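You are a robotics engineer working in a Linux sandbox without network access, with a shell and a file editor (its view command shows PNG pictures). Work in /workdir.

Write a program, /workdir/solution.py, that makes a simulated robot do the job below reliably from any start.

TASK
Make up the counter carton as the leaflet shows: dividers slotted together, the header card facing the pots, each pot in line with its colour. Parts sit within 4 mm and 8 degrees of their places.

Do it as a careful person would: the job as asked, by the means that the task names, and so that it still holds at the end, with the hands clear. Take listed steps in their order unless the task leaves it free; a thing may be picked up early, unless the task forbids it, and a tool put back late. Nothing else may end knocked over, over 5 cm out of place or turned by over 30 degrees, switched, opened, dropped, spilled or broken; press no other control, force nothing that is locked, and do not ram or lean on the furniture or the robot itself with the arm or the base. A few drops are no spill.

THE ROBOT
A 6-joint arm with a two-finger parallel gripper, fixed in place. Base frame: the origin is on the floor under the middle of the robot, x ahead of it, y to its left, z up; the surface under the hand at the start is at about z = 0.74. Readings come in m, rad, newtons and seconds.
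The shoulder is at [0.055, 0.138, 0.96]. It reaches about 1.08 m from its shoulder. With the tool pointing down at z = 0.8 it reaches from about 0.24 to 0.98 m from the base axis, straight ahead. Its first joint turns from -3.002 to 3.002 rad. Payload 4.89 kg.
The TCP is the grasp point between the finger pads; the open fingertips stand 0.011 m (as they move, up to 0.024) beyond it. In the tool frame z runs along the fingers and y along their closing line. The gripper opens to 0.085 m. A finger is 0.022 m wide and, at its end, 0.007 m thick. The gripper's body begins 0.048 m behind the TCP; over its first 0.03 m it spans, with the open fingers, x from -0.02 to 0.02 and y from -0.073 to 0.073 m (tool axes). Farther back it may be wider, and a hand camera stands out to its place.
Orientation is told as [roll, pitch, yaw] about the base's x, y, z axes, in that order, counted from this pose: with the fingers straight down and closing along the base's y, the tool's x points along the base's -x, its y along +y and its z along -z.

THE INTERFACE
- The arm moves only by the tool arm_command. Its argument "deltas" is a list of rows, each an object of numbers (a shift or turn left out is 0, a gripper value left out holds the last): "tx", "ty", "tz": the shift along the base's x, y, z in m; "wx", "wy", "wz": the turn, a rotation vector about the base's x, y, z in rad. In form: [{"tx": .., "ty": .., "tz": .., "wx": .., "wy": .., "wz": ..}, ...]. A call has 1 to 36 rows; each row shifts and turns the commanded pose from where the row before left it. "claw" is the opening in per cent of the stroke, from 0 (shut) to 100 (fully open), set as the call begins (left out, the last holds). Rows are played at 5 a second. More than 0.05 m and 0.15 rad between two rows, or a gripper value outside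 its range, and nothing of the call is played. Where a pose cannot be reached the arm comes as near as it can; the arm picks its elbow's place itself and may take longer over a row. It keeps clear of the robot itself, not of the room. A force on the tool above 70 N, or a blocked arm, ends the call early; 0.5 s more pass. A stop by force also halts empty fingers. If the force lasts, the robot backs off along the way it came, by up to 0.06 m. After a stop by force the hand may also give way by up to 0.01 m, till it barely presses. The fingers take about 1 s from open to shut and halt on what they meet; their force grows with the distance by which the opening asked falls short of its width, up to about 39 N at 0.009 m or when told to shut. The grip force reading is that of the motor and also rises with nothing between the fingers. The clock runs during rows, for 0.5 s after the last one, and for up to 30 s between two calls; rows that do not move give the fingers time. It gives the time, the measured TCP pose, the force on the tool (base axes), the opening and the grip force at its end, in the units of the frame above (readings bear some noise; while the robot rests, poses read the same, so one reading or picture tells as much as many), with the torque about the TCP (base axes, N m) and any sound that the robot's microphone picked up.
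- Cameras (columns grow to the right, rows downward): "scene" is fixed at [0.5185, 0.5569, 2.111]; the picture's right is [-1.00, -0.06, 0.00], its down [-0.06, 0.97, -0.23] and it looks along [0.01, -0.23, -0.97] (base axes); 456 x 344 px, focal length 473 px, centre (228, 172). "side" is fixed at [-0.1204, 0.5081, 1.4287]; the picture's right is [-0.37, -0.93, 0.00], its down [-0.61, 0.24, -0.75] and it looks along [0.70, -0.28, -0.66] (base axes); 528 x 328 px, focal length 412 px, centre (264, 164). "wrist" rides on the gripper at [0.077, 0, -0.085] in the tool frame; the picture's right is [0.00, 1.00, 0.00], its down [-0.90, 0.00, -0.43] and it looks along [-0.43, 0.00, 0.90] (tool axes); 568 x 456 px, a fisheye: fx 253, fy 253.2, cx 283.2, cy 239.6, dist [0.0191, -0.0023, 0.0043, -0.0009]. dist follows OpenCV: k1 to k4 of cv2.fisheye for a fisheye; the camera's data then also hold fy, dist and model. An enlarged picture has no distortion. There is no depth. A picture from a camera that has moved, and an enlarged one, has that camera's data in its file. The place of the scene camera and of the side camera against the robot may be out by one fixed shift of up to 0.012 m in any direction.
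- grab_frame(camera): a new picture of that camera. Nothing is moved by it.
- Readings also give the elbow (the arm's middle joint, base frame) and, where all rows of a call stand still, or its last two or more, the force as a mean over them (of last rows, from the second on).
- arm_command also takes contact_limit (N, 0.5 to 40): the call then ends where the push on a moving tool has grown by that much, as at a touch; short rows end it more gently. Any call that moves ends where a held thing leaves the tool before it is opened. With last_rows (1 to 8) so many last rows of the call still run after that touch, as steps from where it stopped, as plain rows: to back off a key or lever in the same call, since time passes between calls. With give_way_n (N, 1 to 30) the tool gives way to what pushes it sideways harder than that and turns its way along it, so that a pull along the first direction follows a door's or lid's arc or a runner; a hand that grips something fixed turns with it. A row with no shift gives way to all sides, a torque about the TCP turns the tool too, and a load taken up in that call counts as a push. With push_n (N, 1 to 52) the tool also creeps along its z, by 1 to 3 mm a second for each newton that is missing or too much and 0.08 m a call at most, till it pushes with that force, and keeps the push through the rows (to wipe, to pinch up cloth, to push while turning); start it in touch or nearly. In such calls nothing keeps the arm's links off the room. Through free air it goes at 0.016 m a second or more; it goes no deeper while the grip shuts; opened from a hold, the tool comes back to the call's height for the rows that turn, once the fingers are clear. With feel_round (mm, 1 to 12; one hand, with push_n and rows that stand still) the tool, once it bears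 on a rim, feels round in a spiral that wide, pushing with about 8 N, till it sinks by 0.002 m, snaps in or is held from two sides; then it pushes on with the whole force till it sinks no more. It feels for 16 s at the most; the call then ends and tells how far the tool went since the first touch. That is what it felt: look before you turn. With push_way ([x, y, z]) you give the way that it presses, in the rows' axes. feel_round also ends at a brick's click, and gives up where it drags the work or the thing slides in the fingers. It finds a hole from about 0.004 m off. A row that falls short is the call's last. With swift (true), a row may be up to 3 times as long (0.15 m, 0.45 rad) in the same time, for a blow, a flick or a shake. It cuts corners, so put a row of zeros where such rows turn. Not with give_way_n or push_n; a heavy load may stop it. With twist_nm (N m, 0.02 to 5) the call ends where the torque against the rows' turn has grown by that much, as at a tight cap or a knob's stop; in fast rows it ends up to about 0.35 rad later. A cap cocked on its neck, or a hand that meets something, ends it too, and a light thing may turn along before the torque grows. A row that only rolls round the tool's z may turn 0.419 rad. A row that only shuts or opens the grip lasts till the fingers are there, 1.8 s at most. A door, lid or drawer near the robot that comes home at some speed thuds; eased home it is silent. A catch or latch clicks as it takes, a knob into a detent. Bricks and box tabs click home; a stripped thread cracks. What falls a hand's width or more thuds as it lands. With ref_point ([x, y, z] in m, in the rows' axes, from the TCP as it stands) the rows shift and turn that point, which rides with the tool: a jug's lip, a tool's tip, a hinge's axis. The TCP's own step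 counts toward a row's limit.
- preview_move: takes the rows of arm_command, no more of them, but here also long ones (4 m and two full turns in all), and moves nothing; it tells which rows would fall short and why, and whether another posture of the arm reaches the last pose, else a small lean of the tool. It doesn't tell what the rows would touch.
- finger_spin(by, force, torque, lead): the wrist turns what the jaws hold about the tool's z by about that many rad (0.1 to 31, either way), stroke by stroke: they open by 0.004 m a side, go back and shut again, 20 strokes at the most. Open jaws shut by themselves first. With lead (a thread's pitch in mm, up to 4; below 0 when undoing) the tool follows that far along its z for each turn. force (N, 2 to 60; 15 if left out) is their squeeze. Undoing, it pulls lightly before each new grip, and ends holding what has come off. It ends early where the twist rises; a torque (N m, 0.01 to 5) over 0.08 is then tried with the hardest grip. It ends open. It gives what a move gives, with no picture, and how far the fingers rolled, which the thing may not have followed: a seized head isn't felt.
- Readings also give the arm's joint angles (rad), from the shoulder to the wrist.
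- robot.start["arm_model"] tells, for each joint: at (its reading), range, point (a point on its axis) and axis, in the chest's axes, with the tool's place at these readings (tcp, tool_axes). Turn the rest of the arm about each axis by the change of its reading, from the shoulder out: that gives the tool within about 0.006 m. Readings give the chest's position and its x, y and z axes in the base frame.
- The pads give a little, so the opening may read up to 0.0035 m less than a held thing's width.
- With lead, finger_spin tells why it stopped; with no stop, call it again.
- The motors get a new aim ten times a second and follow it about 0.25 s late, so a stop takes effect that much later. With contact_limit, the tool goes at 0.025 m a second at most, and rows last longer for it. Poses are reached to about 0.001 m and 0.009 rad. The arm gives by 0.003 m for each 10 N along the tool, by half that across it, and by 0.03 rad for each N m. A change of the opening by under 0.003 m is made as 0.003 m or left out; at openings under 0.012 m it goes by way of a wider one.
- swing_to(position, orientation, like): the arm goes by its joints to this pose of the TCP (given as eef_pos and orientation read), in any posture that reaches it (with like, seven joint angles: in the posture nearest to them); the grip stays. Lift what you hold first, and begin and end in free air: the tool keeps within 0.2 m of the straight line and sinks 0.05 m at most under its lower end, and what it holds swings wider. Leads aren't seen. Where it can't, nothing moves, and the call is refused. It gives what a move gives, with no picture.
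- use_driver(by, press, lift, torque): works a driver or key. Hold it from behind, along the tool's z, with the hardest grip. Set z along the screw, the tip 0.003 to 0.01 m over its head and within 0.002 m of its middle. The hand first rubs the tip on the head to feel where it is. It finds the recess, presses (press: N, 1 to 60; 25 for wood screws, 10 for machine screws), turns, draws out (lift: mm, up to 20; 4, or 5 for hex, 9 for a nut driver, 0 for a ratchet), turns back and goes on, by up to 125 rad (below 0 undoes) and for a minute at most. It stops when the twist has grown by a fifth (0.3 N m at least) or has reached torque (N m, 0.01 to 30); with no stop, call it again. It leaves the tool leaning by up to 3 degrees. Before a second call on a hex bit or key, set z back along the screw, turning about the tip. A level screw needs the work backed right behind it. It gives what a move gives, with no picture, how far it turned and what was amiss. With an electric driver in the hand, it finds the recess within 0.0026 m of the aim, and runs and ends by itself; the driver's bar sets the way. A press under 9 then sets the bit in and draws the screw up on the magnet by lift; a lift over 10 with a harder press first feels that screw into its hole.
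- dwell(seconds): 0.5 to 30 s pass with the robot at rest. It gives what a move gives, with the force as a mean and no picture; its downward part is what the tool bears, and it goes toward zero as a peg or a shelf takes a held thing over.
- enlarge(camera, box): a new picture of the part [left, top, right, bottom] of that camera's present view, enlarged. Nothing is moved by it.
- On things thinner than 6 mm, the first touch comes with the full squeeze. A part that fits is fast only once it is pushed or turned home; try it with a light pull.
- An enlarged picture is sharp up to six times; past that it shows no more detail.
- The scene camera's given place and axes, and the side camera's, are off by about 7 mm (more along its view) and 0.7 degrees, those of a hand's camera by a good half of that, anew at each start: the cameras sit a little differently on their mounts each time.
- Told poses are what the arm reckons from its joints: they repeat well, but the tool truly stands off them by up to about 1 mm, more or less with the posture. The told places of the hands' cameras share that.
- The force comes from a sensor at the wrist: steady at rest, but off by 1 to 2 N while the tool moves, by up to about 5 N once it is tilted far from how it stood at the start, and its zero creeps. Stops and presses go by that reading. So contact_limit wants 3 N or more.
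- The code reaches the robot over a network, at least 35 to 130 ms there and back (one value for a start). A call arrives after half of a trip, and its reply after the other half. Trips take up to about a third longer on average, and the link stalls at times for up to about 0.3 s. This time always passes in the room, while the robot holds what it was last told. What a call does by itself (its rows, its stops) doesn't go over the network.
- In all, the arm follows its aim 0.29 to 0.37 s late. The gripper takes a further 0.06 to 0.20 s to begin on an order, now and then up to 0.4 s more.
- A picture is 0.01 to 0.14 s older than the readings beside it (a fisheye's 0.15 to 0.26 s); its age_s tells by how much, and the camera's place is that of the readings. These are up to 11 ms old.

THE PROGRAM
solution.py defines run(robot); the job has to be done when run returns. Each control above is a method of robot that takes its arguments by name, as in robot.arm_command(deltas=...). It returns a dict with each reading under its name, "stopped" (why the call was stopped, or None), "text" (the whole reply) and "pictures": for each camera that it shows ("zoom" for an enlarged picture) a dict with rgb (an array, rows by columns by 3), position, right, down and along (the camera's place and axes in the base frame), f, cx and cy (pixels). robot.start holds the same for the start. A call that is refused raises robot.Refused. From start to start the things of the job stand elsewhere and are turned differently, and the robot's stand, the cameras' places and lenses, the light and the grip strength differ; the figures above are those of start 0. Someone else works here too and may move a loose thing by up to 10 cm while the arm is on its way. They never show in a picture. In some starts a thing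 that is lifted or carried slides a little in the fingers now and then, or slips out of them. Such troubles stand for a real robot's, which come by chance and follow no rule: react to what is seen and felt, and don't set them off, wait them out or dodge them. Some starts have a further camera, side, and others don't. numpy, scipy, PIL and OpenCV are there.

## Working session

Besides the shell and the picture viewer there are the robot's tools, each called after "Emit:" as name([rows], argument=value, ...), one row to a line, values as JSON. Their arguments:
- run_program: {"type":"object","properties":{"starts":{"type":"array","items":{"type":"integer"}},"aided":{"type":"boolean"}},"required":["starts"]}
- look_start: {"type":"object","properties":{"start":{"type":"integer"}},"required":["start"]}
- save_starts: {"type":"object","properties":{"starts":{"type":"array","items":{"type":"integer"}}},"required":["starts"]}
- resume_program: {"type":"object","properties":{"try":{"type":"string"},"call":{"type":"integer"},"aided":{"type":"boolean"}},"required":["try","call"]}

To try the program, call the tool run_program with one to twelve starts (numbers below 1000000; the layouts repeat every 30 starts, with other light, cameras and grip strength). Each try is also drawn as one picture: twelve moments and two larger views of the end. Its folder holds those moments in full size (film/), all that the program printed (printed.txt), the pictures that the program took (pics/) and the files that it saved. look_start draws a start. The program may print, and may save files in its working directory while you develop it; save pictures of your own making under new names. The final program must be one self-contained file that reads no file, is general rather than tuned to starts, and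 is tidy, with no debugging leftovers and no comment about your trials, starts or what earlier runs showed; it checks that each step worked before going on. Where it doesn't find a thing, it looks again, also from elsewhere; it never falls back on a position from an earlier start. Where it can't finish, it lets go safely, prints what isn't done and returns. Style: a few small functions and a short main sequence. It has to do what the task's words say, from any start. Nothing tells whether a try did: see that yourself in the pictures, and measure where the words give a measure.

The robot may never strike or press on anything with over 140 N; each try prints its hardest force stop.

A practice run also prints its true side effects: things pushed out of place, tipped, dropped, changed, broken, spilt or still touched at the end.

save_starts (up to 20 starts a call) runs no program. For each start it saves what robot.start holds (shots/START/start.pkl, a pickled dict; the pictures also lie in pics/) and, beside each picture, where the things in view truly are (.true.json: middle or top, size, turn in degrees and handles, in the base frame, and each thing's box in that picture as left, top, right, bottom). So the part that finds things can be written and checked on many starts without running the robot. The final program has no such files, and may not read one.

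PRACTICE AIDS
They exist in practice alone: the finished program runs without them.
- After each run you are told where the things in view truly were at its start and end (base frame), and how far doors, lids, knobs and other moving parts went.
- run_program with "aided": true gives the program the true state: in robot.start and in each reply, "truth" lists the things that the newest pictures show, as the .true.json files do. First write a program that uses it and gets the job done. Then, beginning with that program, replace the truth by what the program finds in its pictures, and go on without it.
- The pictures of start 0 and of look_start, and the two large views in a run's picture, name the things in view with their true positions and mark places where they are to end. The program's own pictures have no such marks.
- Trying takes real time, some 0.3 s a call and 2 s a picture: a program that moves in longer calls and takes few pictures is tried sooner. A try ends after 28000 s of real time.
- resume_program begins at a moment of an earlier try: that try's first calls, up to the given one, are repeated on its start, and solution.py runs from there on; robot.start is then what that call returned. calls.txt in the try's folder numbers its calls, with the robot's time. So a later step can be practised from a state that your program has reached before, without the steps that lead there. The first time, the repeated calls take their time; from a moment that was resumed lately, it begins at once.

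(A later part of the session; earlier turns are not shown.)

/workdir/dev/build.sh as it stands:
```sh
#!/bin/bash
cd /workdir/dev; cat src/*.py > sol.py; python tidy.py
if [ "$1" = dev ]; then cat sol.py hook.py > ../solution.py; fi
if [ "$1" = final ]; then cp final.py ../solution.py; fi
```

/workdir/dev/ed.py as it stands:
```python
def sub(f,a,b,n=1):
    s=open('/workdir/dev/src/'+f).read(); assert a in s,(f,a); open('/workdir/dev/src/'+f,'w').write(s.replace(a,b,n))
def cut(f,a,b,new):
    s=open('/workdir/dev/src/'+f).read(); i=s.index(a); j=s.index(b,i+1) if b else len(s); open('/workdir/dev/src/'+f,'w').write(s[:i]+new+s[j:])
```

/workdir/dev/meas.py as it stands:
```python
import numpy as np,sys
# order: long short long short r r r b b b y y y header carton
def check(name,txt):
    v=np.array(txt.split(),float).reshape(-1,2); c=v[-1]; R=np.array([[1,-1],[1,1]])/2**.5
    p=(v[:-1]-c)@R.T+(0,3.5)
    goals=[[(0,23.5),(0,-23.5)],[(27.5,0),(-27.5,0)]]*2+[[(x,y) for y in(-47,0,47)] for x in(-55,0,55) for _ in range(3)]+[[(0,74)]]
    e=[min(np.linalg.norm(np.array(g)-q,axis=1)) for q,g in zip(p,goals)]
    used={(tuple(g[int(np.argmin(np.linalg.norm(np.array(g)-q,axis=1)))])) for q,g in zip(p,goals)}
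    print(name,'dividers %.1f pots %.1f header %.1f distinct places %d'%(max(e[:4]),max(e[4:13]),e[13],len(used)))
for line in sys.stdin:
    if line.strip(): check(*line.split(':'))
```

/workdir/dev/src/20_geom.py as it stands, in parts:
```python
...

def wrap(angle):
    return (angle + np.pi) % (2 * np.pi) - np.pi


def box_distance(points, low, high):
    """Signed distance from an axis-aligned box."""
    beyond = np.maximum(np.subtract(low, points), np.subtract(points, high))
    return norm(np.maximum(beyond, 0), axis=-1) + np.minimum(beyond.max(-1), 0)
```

Emit:
run_program(starts=[421,437,438,441,442,443,444,447,449,7777,50030,123463])

```text
start 421: the program ran to its end; ended at 795 s after 440 calls; force stops 0; side effects: none; picture: runs/036_start421/film.png
truly, at the start (base frame, m): long divider middle [0.428, 0.477, 0.768], turned -135.0 degrees; short divider middle [0.463, 0.442, 0.768], turned -135.0 degrees; long divider middle [0.357, 0.548, 0.768], turned -135.0 degrees; short divider middle [0.392, 0.513, 0.768], turned -135.0 degrees; red bolt pot middle [0.694, 0.206, 0.779], turned 116.0 degrees; red bolt pot middle [0.881, 0.178, 0.779], turned 117.0 degrees; red bolt pot middle [0.618, 0.071, 0.779], turned -162.0 degrees; blue nut pot middle [0.729, -0.029, 0.779], turned -129.0 degrees; blue nut pot middle [0.498, 0.156, 0.779], turned 85.0 degrees; blue nut pot middle [0.847, 0.239, 0.779], turned 165.0 degrees; yellow washer pot middle [0.823, 0.051, 0.779], turned -69.0 degrees; yellow washer pot middle [0.494, 0.257, 0.779], turned -91.0 degrees; yellow washer pot middle [0.612, 0.189, 0.779], turned -18.0 degrees; header card middle [0.32, 0.585, 0.811], turned 45.0 degrees; carton kit board middle [0.555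, 0.322, 0.754], turned -45.0 degrees; counter carton middle [0.589, 0.356, 0.774], turned -45.0 degrees
truly, at the end (base frame, m): long divider middle [0.604, 0.37, 0.772], turned 135.0 degrees; short divider middle [0.606, 0.334, 0.772], turned -134.0 degrees; long divider middle [0.571, 0.337, 0.772], turned 135.0 degrees; short divider middle [0.568, 0.373, 0.772], turned -135.0 degrees; red bolt pot middle [0.582, 0.427, 0.783], turned 110.0 degrees; red bolt pot middle [0.516, 0.36, 0.783], turned 162.0 degrees; red bolt pot middle [0.549, 0.393, 0.783], turned -129.0 degrees; blue nut pot middle [0.553, 0.32, 0.783], turned -54.0 degrees; blue nut pot middle [0.621, 0.388, 0.783], turned 142.0 degrees; blue nut pot middle [0.587, 0.354, 0.783], turned 165.0 degrees; yellow washer pot middle [0.594, 0.282, 0.783], turned -60.0 degrees; yellow washer pot middle [0.627, 0.315, 0.783], turned -100.0 degrees; yellow washer pot middle [0.66, 0.349, 0.783], turned 41.0 degrees; header card middle [0.638, 0.406, 0.815], turned -45.0 degrees; counter carton middle [0.59, 0.356, 0.774], turned -45.0 degrees; carton kit board middle [0.555, 0.322, 0.754], turned -45.0 degrees
Trying again: a pot is not where it was.
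The carton is made up.

start 437: the program ran to its end; ended at 973 s after 513 calls; force stops 0; side effects: none; picture: runs/036_start437/film.png
truly, at the start (base frame, m): long divider middle [0.569, 0.407, 0.768], turned -135.0 degrees; short divider middle [0.605, 0.371, 0.768], turned -135.0 degrees; long divider middle [0.499, 0.477, 0.768], turned -135.0 degrees; short divider middle [0.534, 0.442, 0.768], turned -135.0 degrees; red bolt pot middle [0.921, 0.145, 0.779], turned -121.0 degrees; red bolt pot middle [1.066, 0.078, 0.779], turned 6.0 degrees; red bolt pot middle [0.636, 0.138, 0.779], turned -139.0 degrees; blue nut pot middle [0.67, 0.08, 0.779], turned -144.0 degrees; blue nut pot middle [0.573, 0.185, 0.779], turned 23.0 degrees; blue nut pot middle [0.982, -0.004, 0.779], turned -44.0 degrees; yellow washer pot middle [0.808, -0.076, 0.779], turned -57.0 degrees; yellow washer pot middle [0.714, 0.025, 0.779], turned -87.0 degrees; yellow washer pot middle [0.934, -0.142, 0.758], turned -133.0 degrees; header card middle [0.461, 0.515, 0.811], turned 45.0 degrees
truly, at the end (base frame, m): long divider middle [0.746, 0.3, 0.772], turned 135.0 degrees; short divider middle [0.748, 0.263, 0.772], turned -135.0 degrees; long divider middle [0.712, 0.266, 0.772], turned 135.0 degrees; short divider middle [0.71, 0.302, 0.772], turned -135.0 degrees; red bolt pot middle [0.691, 0.323, 0.783], turned -99.0 degrees; red bolt pot middle [0.657, 0.29, 0.783], turned 37.0 degrees; red bolt pot middle [0.724, 0.356, 0.783], turned -91.0 degrees; blue nut pot middle [0.729, 0.283, 0.783], turned -57.0 degrees; blue nut pot middle [0.762, 0.317, 0.783], turned 81.0 degrees; blue nut pot middle [0.696, 0.25, 0.783], turned 22.0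 degrees; yellow washer pot middle [0.768, 0.244, 0.783], turned -39.0 degrees; yellow washer pot middle [0.801, 0.278, 0.783], turned -12.0 degrees; yellow washer pot middle [0.735, 0.211, 0.783], turned -24.0 degrees; header card middle [0.78, 0.335, 0.815], turned -45.0 degrees; counter carton middle [0.731, 0.285, 0.774], turned -45.0 degrees; carton kit board middle [0.697, 0.251, 0.754], turned -45.0 degrees
Trying again: a pot is not where it was.
The carton is made up.

start 438: the program ran to its end; ended at 1049 s after 538 calls; force stops 0; side effects: none; picture: runs/036_start438/film.png
truly, at the start (base frame, m): long divider middle [0.428, 0.407, 0.768], turned -135.0 degrees; short divider middle [0.463, 0.371, 0.768], turned -135.0 degrees; long divider middle [0.357, 0.477, 0.768], turned -135.0 degrees; short divider middle [0.392, 0.442, 0.768], turned -135.0 degrees; red bolt pot middle [0.819, -0.113, 0.759], turned 45.0 degrees; red bolt pot middle [0.679, -0.074, 0.779], turned -50.0 degrees; red bolt pot middle [0.439, 0.224, 0.779], turned 80.0 degrees; blue nut pot middle [0.709, 0.095, 0.779], turned -76.0 degrees; blue nut pot middle [0.684, 0.183, 0.779], turned 53.0 degrees; blue nut pot middle [0.888, 0.052, 0.779], turned -36.0 degrees; yellow washer pot middle [0.561, 0.057, 0.779], turned 134.0 degrees; yellow washer pot middle [0.815, 0.187, 0.779], turned 47.0 degrees; yellow washer pot middle [0.837, 0.006, 0.779], turned 101.0 degrees; header card middle [0.32, 0.515, 0.811], turned 45.0 degrees
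truly, at the end (base frame, m): long divider middle [0.604, 0.3, 0.772], turned 135.0 degrees; short divider middle [0.607, 0.264, 0.772], turned -135.0 degrees; long divider middle [0.571, 0.267, 0.772], turned 135.0 degrees; short divider middle [0.568, 0.303, 0.772], turned -135.0 degrees; red bolt pot middle [0.516, 0.288, 0.783], turned 160.0 degrees; red bolt pot middle [0.55, 0.322, 0.783], turned -3.0 degrees; red bolt pot middle [0.582, 0.355, 0.783], turned 92.0 degrees; blue nut pot middle [0.587, 0.283, 0.783], turned 11.0 degrees; blue nut pot middle [0.62, 0.315, 0.783], turned 45.0 degrees; blue nut pot middle [0.554, 0.249, 0.783], turned 54.0 degrees; yellow washer pot middle [0.627, 0.244, 0.783], turned 149.0 degrees; yellow washer pot middle [0.66, 0.277, 0.783], turned 47.0 degrees; yellow washer pot middle [0.593, 0.211, 0.783], turned 116.0 degrees; header card middle [0.639, 0.335, 0.815], turned -45.0 degrees; counter carton middle [0.59, 0.286, 0.774], turned -45.0 degrees; carton kit board middle [0.555, 0.251, 0.754], turned -45.0 degrees
Trying again: a pot is not where it was.
The carton is made up.

start 441: the program ran to its end; ended at 1108 s after 575 calls; force stops 0; side effects: none; picture: runs/036_start441/film.png
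truly, at the start (base frame, m): long divider middle [0.534, 0.442, 0.768], turned -135.0 degrees; short divider middle [0.569, 0.407, 0.768], turned -135.0 degrees; long divider middle [0.463, 0.513, 0.768], turned -135.0 degrees; short divider middle [0.499, 0.477, 0.768], turned -135.0 degrees; red bolt pot middle [0.846, 0.084, 0.779], turned -123.0 degrees; red bolt pot middle [0.831, -0.087, 0.779], turned 132.0 degrees; red bolt pot middle [0.616, 0.206, 0.779], turned -77.0 degrees; blue nut pot middle [0.844, 0.29, 0.779], turned -26.0 degrees; blue nut pot middle [0.71, 0.008, 0.779], turned -54.0 degrees; blue nut pot middle [0.73, 0.147, 0.779], turned 38.0 degrees; yellow washer pot middle [1.0, 0.148, 0.779], turned -101.0 degrees; yellow washer pot middle [0.96, 0.218, 0.779], turned -107.0 degrees; yellow washer pot middle [1.013, 0.013, 0.759], turned 43.0 degrees; header card middle [0.426, 0.55, 0.811], turned 45.0 degrees; carton kit board middle [0.661, 0.286, 0.754], turned -45.0 degrees; counter carton middle [0.696, 0.321, 0.774], turned -45.0 degrees
truly, at the end (base frame, m): long divider middle [0.71, 0.335, 0.772], turned 135.0 degrees; short divider middle [0.712, 0.3, 0.772], turned -135.0 degrees; long divider middle [0.676, 0.302, 0.772], turned 135.0 degrees; short divider middle [0.674, 0.338, 0.772], turned -135.0 degrees; red bolt pot middle [0.655, 0.358, 0.783], turned -94.0 degrees; red bolt pot middle [0.622, 0.324, 0.783], turned 173.0 degrees; red bolt pot middle [0.688, 0.391, 0.783], turned -25.0 degrees; blue nut pot middle [0.727, 0.352, 0.783], turned -4.0 degrees; blue nut pot middle [0.66, 0.286, 0.783], turned -18.0 degrees; blue nut pot middle [0.693, 0.319, 0.783], turned 44.0 degrees; yellow washer pot middle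 [0.733, 0.279, 0.783], turned -92.0 degrees; yellow washer pot middle [0.766, 0.313, 0.783], turned -146.0 degrees; yellow washer pot middle [0.7, 0.247, 0.783], turned 170.0 degrees; header card middle [0.745, 0.371, 0.815], turned -45.0 degrees; counter carton middle [0.696, 0.321, 0.774], turned -45.0 degrees; carton kit board middle [0.661, 0.286, 0.754], turned -45.0 degrees
Trying again: the fingers missed a pot.
A pot slipped out of the fingers.
Trying again: a move was stopped.
A pot slipped out of the fingers.
Trying again: a move was stopped.
The carton is made up.

start 442: the program ran to its end; ended at 881 s after 458 calls; force stops 0; side effects: none; picture: runs/036_start442/film.png
truly, at the start (base frame, m): long divider middle [0.428, 0.336, 0.768], turned -135.0 degrees; short divider middle [0.463, 0.301, 0.768], turned -135.0 degrees; long divider middle [0.357, 0.407, 0.768], turned -135.0 degrees; short divider middle [0.392, 0.371, 0.768], turned -135.0 degrees; red bolt pot middle [0.887, 0.164, 0.758], turned -42.0 degrees; red bolt pot middle [0.861, -0.02, 0.779], turned -120.0 degrees; red bolt pot middle [0.718, 0.123, 0.779], turned 165.0 degrees; blue nut pot middle [0.556, -0.035, 0.779], turned 138.0 degrees; blue nut pot middle [0.782, 0.18, 0.779], turned -149.0 degrees; blue nut pot middle [0.668, -0.102, 0.779], turned 8.0 degrees; yellow washer pot middle [0.661, 0.081, 0.779], turned -162.0 degrees; yellow washer pot middle [0.711, -0.142, 0.779], turned 45.0 degrees; yellow washer pot middle [0.558, 0.045, 0.779], turned 41.0 degrees; header card middle [0.32, 0.444, 0.811], turned 45.0 degrees; counter carton middle [0.589, 0.215, 0.774], turned -45.0 degrees; carton leaflet middle [0.703, 0.467, 0.873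], turned -51.0 degrees
truly, at the end (base frame, m): long divider middle [0.605, 0.229, 0.772], turned 135.0 degrees; short divider middle [0.607, 0.193, 0.772], turned -135.0 degrees; long divider middle [0.571, 0.196, 0.772], turned 135.0 degrees; short divider middle [0.568, 0.232, 0.772], turned -135.0 degrees; red bolt pot middle [0.55, 0.252, 0.783], turned -50.0 degrees; red bolt pot middle [0.516, 0.218, 0.783], turned -80.0 degrees; red bolt pot middle [0.583, 0.285, 0.783], turned -168.0 degrees; blue nut pot middle [0.588, 0.213, 0.783], turned 163.0 degrees; blue nut pot middle [0.621, 0.246, 0.783], turned -89.0 degrees; blue nut pot middle [0.555, 0.179, 0.783], turned 116.0 degrees; yellow washer pot middle [0.661, 0.207, 0.783], turned -147.0 degrees; yellow washer pot middle [0.594, 0.14, 0.783], turned 72.0 degrees; yellow washer pot middle [0.627, 0.174, 0.783], turned 56.0 degrees; header card middle [0.639, 0.263, 0.815], turned -45.0 degrees; counter carton middle [0.59, 0.215, 0.774], turned -45.0 degrees; carton kit board middle [0.555, 0.18, 0.754], turned -45.0 degrees
The carton is made up.

start 443: the program ran to its end; ended at 887 s after 483 calls; force stops 0; side effects: none; picture: runs/036_start443/film.png
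truly, at the start (base frame, m): long divider middle [0.463, 0.371, 0.768], turned -135.0 degrees; short divider middle [0.499, 0.336, 0.768], turned -135.0 degrees; long divider middle [0.392, 0.442, 0.768], turned -135.0 degrees; short divider middle [0.428, 0.407, 0.768], turned -135.0 degrees; red bolt pot middle [0.659, -0.051, 0.779], turned -142.0 degrees; red bolt pot middle [0.777, 0.045, 0.779], turned 159.0 degrees; red bolt pot middle [0.636, 0.057, 0.779], turned 98.0 degrees; blue nut pot middle [0.911, 0.024, 0.779], turned 108.0 degrees; blue nut pot middle [0.532, 0.088, 0.779], turned -25.0 degrees; blue nut pot middle [0.795, 0.172, 0.779], turned -40.0 degrees; yellow washer pot middle [0.593, 0.112, 0.779], turned 51.0 degrees; yellow washer pot middle [0.876, -0.042, 0.779], turned 92.0 degrees; yellow washer pot middle [0.956, 0.156, 0.758], turned -47.0 degrees; header card middle [0.355, 0.479, 0.811], turned 45.0 degrees; counter carton middle [0.625, 0.25, 0.774], turned -45.0 degrees; carton leaflet middle [0.752, 0.458, 0.873], turned -47.0 degrees
truly, at the end (base frame, m): long divider middle [0.64, 0.264, 0.772], turned 135.0 degrees; short divider middle [0.642, 0.228, 0.772], turned -135.0 degrees; long divider middle [0.607, 0.231, 0.772], turned 135.0 degrees; short divider middle [0.604, 0.267, 0.772], turned -135.0 degrees; red bolt pot middle [0.549, 0.253, 0.783], turned -91.0 degrees; red bolt pot middle [0.585, 0.287, 0.783], turned -168.0 degrees; red bolt pot middle [0.617, 0.32, 0.783], turned 136.0 degrees; blue nut pot middle [0.589, 0.214, 0.783], turned 128.0 degrees; blue nut pot middle [0.623, 0.248, 0.783], turned 1.0 degrees; blue nut pot middle [0.655, 0.281, 0.783], turned 4.0 degrees; yellow washer pot middle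 [0.695, 0.241, 0.783], turned 69.0 degrees; yellow washer pot middle [0.629, 0.176, 0.783], turned 106.0 degrees; yellow washer pot middle [0.662, 0.208, 0.783], turned -45.0 degrees; header card middle [0.675, 0.299, 0.815], turned -45.0 degrees; counter carton middle [0.625, 0.25, 0.774], turned -45.0 degrees; carton kit board middle [0.59, 0.216, 0.754], turned -45.0 degrees
Trying again: a pot is not where it was.
The carton is made up.

start 444: the program ran to its end; ended at 777 s after 430 calls; force stops 0; side effects: none; picture: runs/036_start444/film.png
truly, at the start (base frame, m): long divider middle [0.428, 0.407, 0.768], turned -135.0 degrees; short divider middle [0.463, 0.371, 0.768], turned -135.0 degrees; long divider middle [0.357, 0.477, 0.768], turned -135.0 degrees; short divider middle [0.392, 0.442, 0.768], turned -135.0 degrees; red bolt pot middle [0.702, 0.09, 0.779], turned 28.0 degrees; red bolt pot middle [0.76, 0.258, 0.779], turned 150.0 degrees; red bolt pot middle [0.375, 0.285, 0.779], turned 166.0 degrees; blue nut pot middle [0.697, -0.045, 0.779], turned 10.0 degrees; blue nut pot middle [0.829, 0.206, 0.779], turned -121.0 degrees; blue nut pot middle [0.773, 0.153, 0.779], turned -132.0 degrees; yellow washer pot middle [0.794, -0.028, 0.779], turned 109.0 degrees; yellow washer pot middle [0.71, 0.208, 0.779], turned 132.0 degrees; yellow washer pot middle [0.588, 0.029, 0.779], turned -157.0 degrees; header card middle [0.32, 0.515, 0.811], turned 45.0 degrees; carton kit board middle [0.555, 0.251, 0.754], turned -45.0 degrees
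truly, at the end (base frame, m): long divider middle [0.604, 0.299, 0.772], turned 135.0 degrees; short divider middle [0.607, 0.264, 0.772], turned -135.0 degrees; long divider middle [0.57, 0.266, 0.772], turned 135.0 degrees; short divider middle [0.568, 0.302, 0.772], turned -135.0 degrees; red bolt pot middle [0.515, 0.289, 0.783], turned 94.0 degrees; red bolt pot middle [0.583, 0.356, 0.783], turned 168.0 degrees; red bolt pot middle [0.549, 0.322, 0.783], turned 169.0 degrees; blue nut pot middle [0.553, 0.25, 0.783], turned 104.0 degrees; blue nut pot middle [0.588, 0.282, 0.783], turned -121.0 degrees; blue nut pot middle [0.62, 0.316, 0.783], turned -69.0 degrees; yellow washer pot middle [0.593, 0.21, 0.783], turned 125.0 degrees; yellow washer pot middle [0.66, 0.276, 0.783], turned 153.0 degrees; yellow washer pot middle [0.626, 0.243, 0.783], turned -146.0 degrees; header card middle [0.64, 0.336, 0.815], turned -45.0 degrees; counter carton middle [0.59, 0.285, 0.774], turned -45.0 degrees; carton kit board middle [0.555, 0.251, 0.754], turned -45.0 degrees
The carton is made up.

start 447: the program ran to its end; ended at 994 s after 516 calls; force stops 0; side effects: none; picture: runs/036_start447/film.png
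truly, at the start (base frame, m): long divider middle [0.499, 0.336, 0.768], turned -135.0 degrees; short divider middle [0.534, 0.301, 0.768], turned -135.0 degrees; long divider middle [0.428, 0.407, 0.768], turned -135.0 degrees; short divider middle [0.463, 0.371, 0.768], turned -135.0 degrees; red bolt pot middle [0.946, 0.027, 0.779], turned -119.0 degrees; red bolt pot middle [0.877, -0.031, 0.779], turned 160.0 degrees; red bolt pot middle [0.498, 0.133, 0.779], turned -121.0 degrees; blue nut pot middle [0.797, -0.158, 0.779], turned -59.0 degrees; blue nut pot middle [0.57, 0.098, 0.779], turned 23.0 degrees; blue nut pot middle [0.876, 0.115, 0.779], turned 20.0 degrees; yellow washer pot middle [0.708, -0.002, 0.779], turned -125.0 degrees; yellow washer pot middle [1.01, -0.065, 0.759], turned 46.0 degrees; yellow washer pot middle [0.945, -0.13, 0.758], turned -135.0 degrees; header card middle [0.39, 0.444, 0.811], turned 45.0 degrees; carton kit board middle [0.626, 0.18, 0.754], turned -45.0 degrees; counter carton middle [0.66, 0.215, 0.774], turned -45.0 degrees
truly, at the end (base frame, m): long divider middle [0.675, 0.229, 0.772], turned 135.0 degrees; short divider middle [0.677, 0.193, 0.772], turned -135.0 degrees; long divider middle [0.642, 0.196, 0.772], turned 135.0 degrees; short divider middle [0.638, 0.232, 0.772], turned -135.0 degrees; red bolt pot middle [0.586, 0.218, 0.783], turned -80.0 degrees; red bolt pot middle [0.619, 0.252, 0.783], turned -164.0 degrees; red bolt pot middle [0.653, 0.285, 0.783], turned -94.0 degrees; blue nut pot middle [0.624, 0.18, 0.783], turned -30.0 degrees; blue nut pot middle [0.691, 0.246, 0.783], turned 93.0 degrees; blue nut pot middle [0.659, 0.212, 0.783], turned 26.0 degrees; yellow washer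 pot middle [0.73, 0.207, 0.783], turned -50.0 degrees; yellow washer pot middle [0.665, 0.14, 0.783], turned 27.0 degrees; yellow washer pot middle [0.697, 0.174, 0.783], turned -108.0 degrees; header card middle [0.71, 0.264, 0.815], turned -45.0 degrees; counter carton middle [0.661, 0.215, 0.774], turned -45.0 degrees; carton kit board middle [0.626, 0.18, 0.754], turned -45.0 degrees
truly, parts that move: mailer left inner wall turns from 90 (shut) to 0 (open) degrees: 0 at the start, 0 to 0 on the way, 0 at the end
The carton is made up.

start 449: the program ran to its end; ended at 899 s after 463 calls; force stops 0; side effects: none; picture: runs/036_start449/film.png
truly, at the start (base frame, m): long divider middle [0.534, 0.301, 0.768], turned -135.0 degrees; short divider middle [0.569, 0.265, 0.768], turned -135.0 degrees; long divider middle [0.463, 0.371, 0.768], turned -135.0 degrees; short divider middle [0.499, 0.336, 0.768], turned -135.0 degrees; red bolt pot middle [0.579, 0.032, 0.779], turned -74.0 degrees; red bolt pot middle [0.776, -0.009, 0.779], turned 92.0 degrees; red bolt pot middle [0.571, 0.128, 0.779], turned 22.0 degrees; blue nut pot middle [0.883, -0.253, 0.759], turned 42.0 degrees; blue nut pot middle [0.666, 0.315, 0.779], turned 48.0 degrees; blue nut pot middle [0.678, -0.064, 0.779], turned 46.0 degrees; yellow washer pot middle [0.882, -0.001, 0.779], turned 66.0 degrees; yellow washer pot middle [0.798, -0.18, 0.779], turned -111.0 degrees; yellow washer pot middle [0.736, -0.098, 0.779], turned 53.0 degrees; header card middle [0.426, 0.409, 0.811], turned 45.0 degrees
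truly, at the end (base frame, m): long divider middle [0.71, 0.195, 0.772], turned 135.0 degrees; short divider middle [0.712, 0.159, 0.772], turned -135.0 degrees; long divider middle [0.676, 0.162, 0.772], turned 135.0 degrees; short divider middle [0.673, 0.198, 0.772], turned -135.0 degrees; red bolt pot middle [0.654, 0.217, 0.783], turned -35.0 degrees; red bolt pot middle [0.621, 0.184, 0.783], turned 134.0 degrees; red bolt pot middle [0.688, 0.251, 0.783], turned 52.0 degrees; blue nut pot middle [0.66, 0.144, 0.783], turned 135.0 degrees; blue nut pot middle [0.726, 0.212, 0.783], turned 156.0 degrees; blue nut pot middle [0.693, 0.178, 0.783], turned 69.0 degrees; yellow washer pot middle [0.766, 0.173, 0.783], turned 141.0 degrees; yellow washer pot middle [0.699, 0.106, 0.783], turned -81.0 degrees; yellow washer pot middle [0.732, 0.14, 0.783], turned 76.0 degrees; header card middle [0.746, 0.23, 0.815], turned -45.0 degrees; counter carton middle [0.696, 0.18, 0.774], turned -45.0 degrees; carton kit board middle [0.661, 0.145, 0.754], turned -45.0 degrees
The carton is made up.

start 7777: the program ran to its end; ended at 956 s after 483 calls; force stops 0; side effects: none; picture: runs/036_start7777/film.png
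truly, at the start (base frame, m): long divider middle [0.534, 0.513, 0.768], turned -135.0 degrees; short divider middle [0.569, 0.477, 0.768], turned -135.0 degrees; long divider middle [0.463, 0.583, 0.768], turned -135.0 degrees; short divider middle [0.499, 0.548, 0.768], turned -135.0 degrees; red bolt pot middle [0.643, 0.285, 0.779], turned -141.0 degrees; red bolt pot middle [0.81, -0.001, 0.779], turned -71.0 degrees; red bolt pot middle [0.998, 0.329, 0.759], turned -46.0 degrees; blue nut pot middle [0.556, 0.254, 0.779], turned -10.0 degrees; blue nut pot middle [0.822, 0.249, 0.779], turned -29.0 degrees; blue nut pot middle [0.721, 0.152, 0.779], turned -7.0 degrees; yellow washer pot middle [0.991, 0.148, 0.779], turned -153.0 degrees; yellow washer pot middle [0.749, 0.062, 0.779], turned 88.0 degrees; yellow washer pot middle [0.896, 0.076, 0.779], turned 163.0 degrees; header card middle [0.426, 0.621, 0.811], turned 45.0 degrees; carton kit board middle [0.661, 0.357, 0.754], turned -45.0 degrees; counter carton middle [0.696, 0.391, 0.774], turned -45.0 degrees
truly, at the end (base frame, m): long divider middle [0.71, 0.405, 0.772], turned 135.0 degrees; short divider middle [0.713, 0.37, 0.772], turned -135.0 degrees; long divider middle [0.677, 0.372, 0.772], turned 135.0 degrees; short divider middle [0.674, 0.409, 0.772], turned -135.0 degrees; red bolt pot middle [0.689, 0.462, 0.783], turned -141.0 degrees; red bolt pot middle [0.621, 0.396, 0.783], turned -32.0 degrees; red bolt pot middle [0.655, 0.429, 0.783], turned 155.0 degrees; blue nut pot middle [0.694, 0.39, 0.783], turned 59.0 degrees; blue nut pot middle [0.726, 0.423, 0.783], turned 25.0 degrees; blue nut pot middle [0.66, 0.356, 0.783], turned 53.0 degrees; yellow washer pot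 middle [0.7, 0.318, 0.783], turned -126.0 degrees; yellow washer pot middle [0.765, 0.384, 0.783], turned 157.0 degrees; yellow washer pot middle [0.733, 0.35, 0.783], turned 172.0 degrees; header card middle [0.746, 0.442, 0.815], turned -45.0 degrees; counter carton middle [0.696, 0.392, 0.774], turned -45.0 degrees; carton kit board middle [0.661, 0.357, 0.754], turned -45.0 degrees
The carton is made up.

start 50030: the program ran to its end; ended at 1023 s after 535 calls; force stops 0; side effects: none; picture: runs/036_start50030/film.png
truly, at the start (base frame, m): long divider middle [0.534, 0.513, 0.768], turned -135.0 degrees; short divider middle [0.569, 0.477, 0.768], turned -135.0 degrees; long divider middle [0.463, 0.583, 0.768], turned -135.0 degrees; short divider middle [0.499, 0.548, 0.768], turned -135.0 degrees; red bolt pot middle [0.904, -0.026, 0.758], turned -135.0 degrees; red bolt pot middle [0.885, 0.107, 0.779], turned 83.0 degrees; red bolt pot middle [0.799, -0.006, 0.779], turned 146.0 degrees; blue nut pot middle [0.645, 0.238, 0.779], turned -101.0 degrees; blue nut pot middle [0.823, 0.231, 0.779], turned 74.0 degrees; blue nut pot middle [0.856, 0.17, 0.779], turned -160.0 degrees; yellow washer pot middle [0.846, 0.346, 0.779], turned 38.0 degrees; yellow washer pot middle [1.018, 0.306, 0.758], turned -46.0 degrees; yellow washer pot middle [0.69, 0.15, 0.779], turned -129.0 degrees; header card middle [0.426, 0.621, 0.811], turned 45.0 degrees; carton kit board middle [0.661, 0.357, 0.754], turned -45.0 degrees
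truly, at the end (base frame, m): long divider middle [0.71, 0.406, 0.772], turned 135.0 degrees; short divider middle [0.713, 0.369, 0.772], turned -135.0 degrees; long divider middle [0.677, 0.372, 0.772], turned 135.0 degrees; short divider middle [0.673, 0.409, 0.772], turned -135.0 degrees; red bolt pot middle [0.622, 0.395, 0.783], turned 20.0 degrees; red bolt pot middle [0.688, 0.462, 0.783], turned 130.0 degrees; red bolt pot middle [0.654, 0.428, 0.783], turned 174.0 degrees; blue nut pot middle [0.726, 0.423, 0.783], turned -50.0 degrees; blue nut pot middle [0.694, 0.389, 0.783], turned -177.0 degrees; blue nut pot middle [0.66, 0.355, 0.783], turned -104.0 degrees; yellow washer pot middle [0.766, 0.384, 0.783], turned 89.0 degrees; yellow washer pot middle [0.7, 0.317, 0.783], turned -163.0 degrees; yellow washer pot middle [0.733, 0.35, 0.783], turned -86.0 degrees; header card middle [0.746, 0.443, 0.815], turned -45.0 degrees; counter carton middle [0.696, 0.392, 0.774], turned -45.0 degrees; carton kit board middle [0.661, 0.357, 0.754], turned -45.0 degrees
Trying again: a pot is not where it was.
The carton is made up.

start 123463: the program ran to its end; ended at 1148 s after 606 calls; force stops 0; side effects: none; picture: runs/036_start123463/film.png
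truly, at the start (base frame, m): long divider middle [0.534, 0.371, 0.768], turned -135.0 degrees; short divider middle [0.569, 0.336, 0.768], turned -135.0 degrees; long divider middle [0.463, 0.442, 0.768], turned -135.0 degrees; short divider middle [0.499, 0.407, 0.768], turned -135.0 degrees; red bolt pot middle [0.707, -0.044, 0.779], turned -38.0 degrees; red bolt pot middle [0.863, 0.221, 0.779], turned -127.0 degrees; red bolt pot middle [0.625, 0.091, 0.779], turned 60.0 degrees; blue nut pot middle [0.812, -0.136, 0.779], turned -140.0 degrees; blue nut pot middle [1.011, 0.173, 0.758], turned 134.0 degrees; blue nut pot middle [0.772, -0.008, 0.779], turned 100.0 degrees; yellow washer pot middle [0.895, -0.095, 0.779], turned 102.0 degrees; yellow washer pot middle [1.048, -0.029, 0.758], turned 48.0 degrees; yellow washer pot middle [0.712, 0.071, 0.779], turned -14.0 degrees; header card middle [0.426, 0.479, 0.811], turned 45.0 degrees; carton kit board middle [0.661, 0.216, 0.754], turned -45.0 degrees; counter carton middle [0.696, 0.25, 0.774], turned -45.0 degrees
truly, at the end (base frame, m): long divider middle [0.71, 0.264, 0.772], turned 135.0 degrees; short divider middle [0.713, 0.228, 0.772], turned -135.0 degrees; long divider middle [0.677, 0.231, 0.772], turned 135.0 degrees; short divider middle [0.674, 0.267, 0.772], turned -135.0 degrees; red bolt pot middle [0.622, 0.254, 0.783], turned 7.0 degrees; red bolt pot middle [0.689, 0.321, 0.783], turned -106.0 degrees; red bolt pot middle [0.654, 0.287, 0.783], turned 90.0 degrees; blue nut pot middle [0.66, 0.215, 0.783], turned -116.0 degrees; blue nut pot middle [0.694, 0.247, 0.783], turned 58.0 degrees; blue nut pot middle [0.727, 0.281, 0.783], turned 167.0 degrees; yellow washer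 pot middle [0.733, 0.209, 0.783], turned 123.0 degrees; yellow washer pot middle [0.7, 0.176, 0.783], turned 141.0 degrees; yellow washer pot middle [0.765, 0.242, 0.783], turned 54.0 degrees; header card middle [0.746, 0.301, 0.815], turned -45.0 degrees; counter carton middle [0.696, 0.25, 0.774], turned -45.0 degrees; carton kit board middle [0.661, 0.216, 0.754], turned -45.0 degrees
A pot slipped out of the fingers.
Trying again: a move was stopped.
A pot slipped out of the fingers.
Trying again: a move was stopped.
A pot slipped out of the fingers.
Trying again: a move was stopped.
A pot slipped out of the fingers.
Trying again: a move was stopped.
The carton is made up.
```

```bash
cd /workdir/dev; python meas.py <<'E'
421: 604 370 606 334 571 337 568 373 582 427 516 360 549 393 553 320 621 388 587 354 594 282 627 315 660 349 638 406 590 356
437: 746 300 748 263 712 266 710 302 691 323 657 290 724 356 729 283 762 317 696 250 768 244 801 278 735 211 780 335 731 285
438: 604 300 607 264 571 267 568 303 516 288 550 322 582 355 587 283 620 315 554 249 627 244 660 277 593 211 639 335 590 286
441: 710 335 712 300 676 302 674 338 655 358 622 324 688 391 727 352 660 286 693 319 733 279 766 313 700 247 745 371 696 321
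442: 605 229 607 193 571 196 568 232 550 252 516 218 583 285 588 213 621 246 555 179 661 207 594 140 627 174 639 263 590 215
443: 640 264 642 228 607 231 604 267 549 253 585 287 617 320 589 214 623 248 655 281 695 241 629 176 662 208 675 299 625 250
444: 604 299 607 264 570 266 568 302 515 289 583 356 549 322 553 250 588 282 620 316 593 210 660 276 626 243 640 336 590 285
447: 675 229 677 193 642 196 638 232 586 218 619 252 653 285 624 180 691 246 659 212 730 207 665 140 697 174 710 264 661 215
449: 710 195 712 159 676 162 673 198 654 217 621 184 688 251 660 144 726 212 693 178 766 173 699 106 732 140 746 230 696 180
7777: 710 405 713 370 677 372 674 409 689 462 621 396 655 429 694 390 726 423 660 356 700 318 765 384 733 350 746 442 696 392
50030: 710 406 713 369 677 372 673 409 622 395 688 462 654 428 726 423 694 389 660 355 766 384 700 317 733 350 746 443 696 392
123463: 710 264 713 228 677 231 674 267 622 254 689 321 654 287 660 215 694 247 727 281 733 209 700 176 765 242 746 301 696 250
E
cd ..; for s in 326 304; do grep -B7 -A24 "! pick_pot" runs/035_start$s/log.txt | grep -E "refit|dbg|= (yellow|blue)\[ *[1-4][0-9][0-9]|move_pot" | cut -c1-110; echo; done
cd dev; python - <<'E'
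from ed import *
cut('20_geom.py','def wrap(','def box_distance','')
E
./build.sh final; diff final_v2.py ../solution.py; cd ..; python -c "import solution"
```

```text
421 dividers 1.0 pots 1.4 header 1.9 distinct places 14
437 dividers 1.2 pots 2.1 header 0.9 distinct places 14
438 dividers 0.2 pots 1.9 header 1.2 distinct places 14
441 dividers 1.3 pots 1.0 header 0.9 distinct places 14
442 dividers 0.9 pots 1.5 header 2.0 distinct places 14
443 dividers 1.1 pots 1.5 header 0.9 distinct places 14
444 dividers 0.9 pots 1.8 header 1.2 distinct places 14
447 dividers 1.1 pots 1.5 header 1.2 distinct places 14
449 dividers 1.5 pots 1.5 header 0.2 distinct places 14
7777 dividers 1.2 pots 1.2 header 0.2 distinct places 14
50030 dividers 1.1 pots 1.3 header 1.2 distinct places 14
123463 dividers 0.2 pots 1.8 header 1.2 distinct places 14
     > refit (yellow[441.1  78.6   8.7] tilt90 s0.77) #439
       dbg (0.08)
     < refit None 0.1s
 ! move_pot Setback('a pot is not where it was')
     = yellow[441.1  78.6   8.7] tilt90 s0.78
 > move_pot (yellow[441.1  78.6   8.7] tilt90 s0.78, <[ 54.4 -46.9  32.7] [0.  0.  0.1]>) #454

     > refit (blue[294.2  39.   29.5] tilt0 s0.83) #381
       dbg (0.00)
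     < refit None 0.1s
 ! move_pot Setback('a pot is not where it was')
     = blue[203.1   8.8  29.5] tilt0 s0.67
     = yellow[ 268.5 -204.6   29.5] tilt0 s0.85
     = yellow[163.8 -47.   29.5] tilt0 s0.81
 > move_pot (blue[203.1   8.8  29.5] tilt0 s0.67, <[  0.1 -46.6  33.5] [0.  0.  0.3]>) #395

127,130d126
< def wrap(angle):
<     return (angle + np.pi) % (2 * np.pi) - np.pi
< 
< 
```

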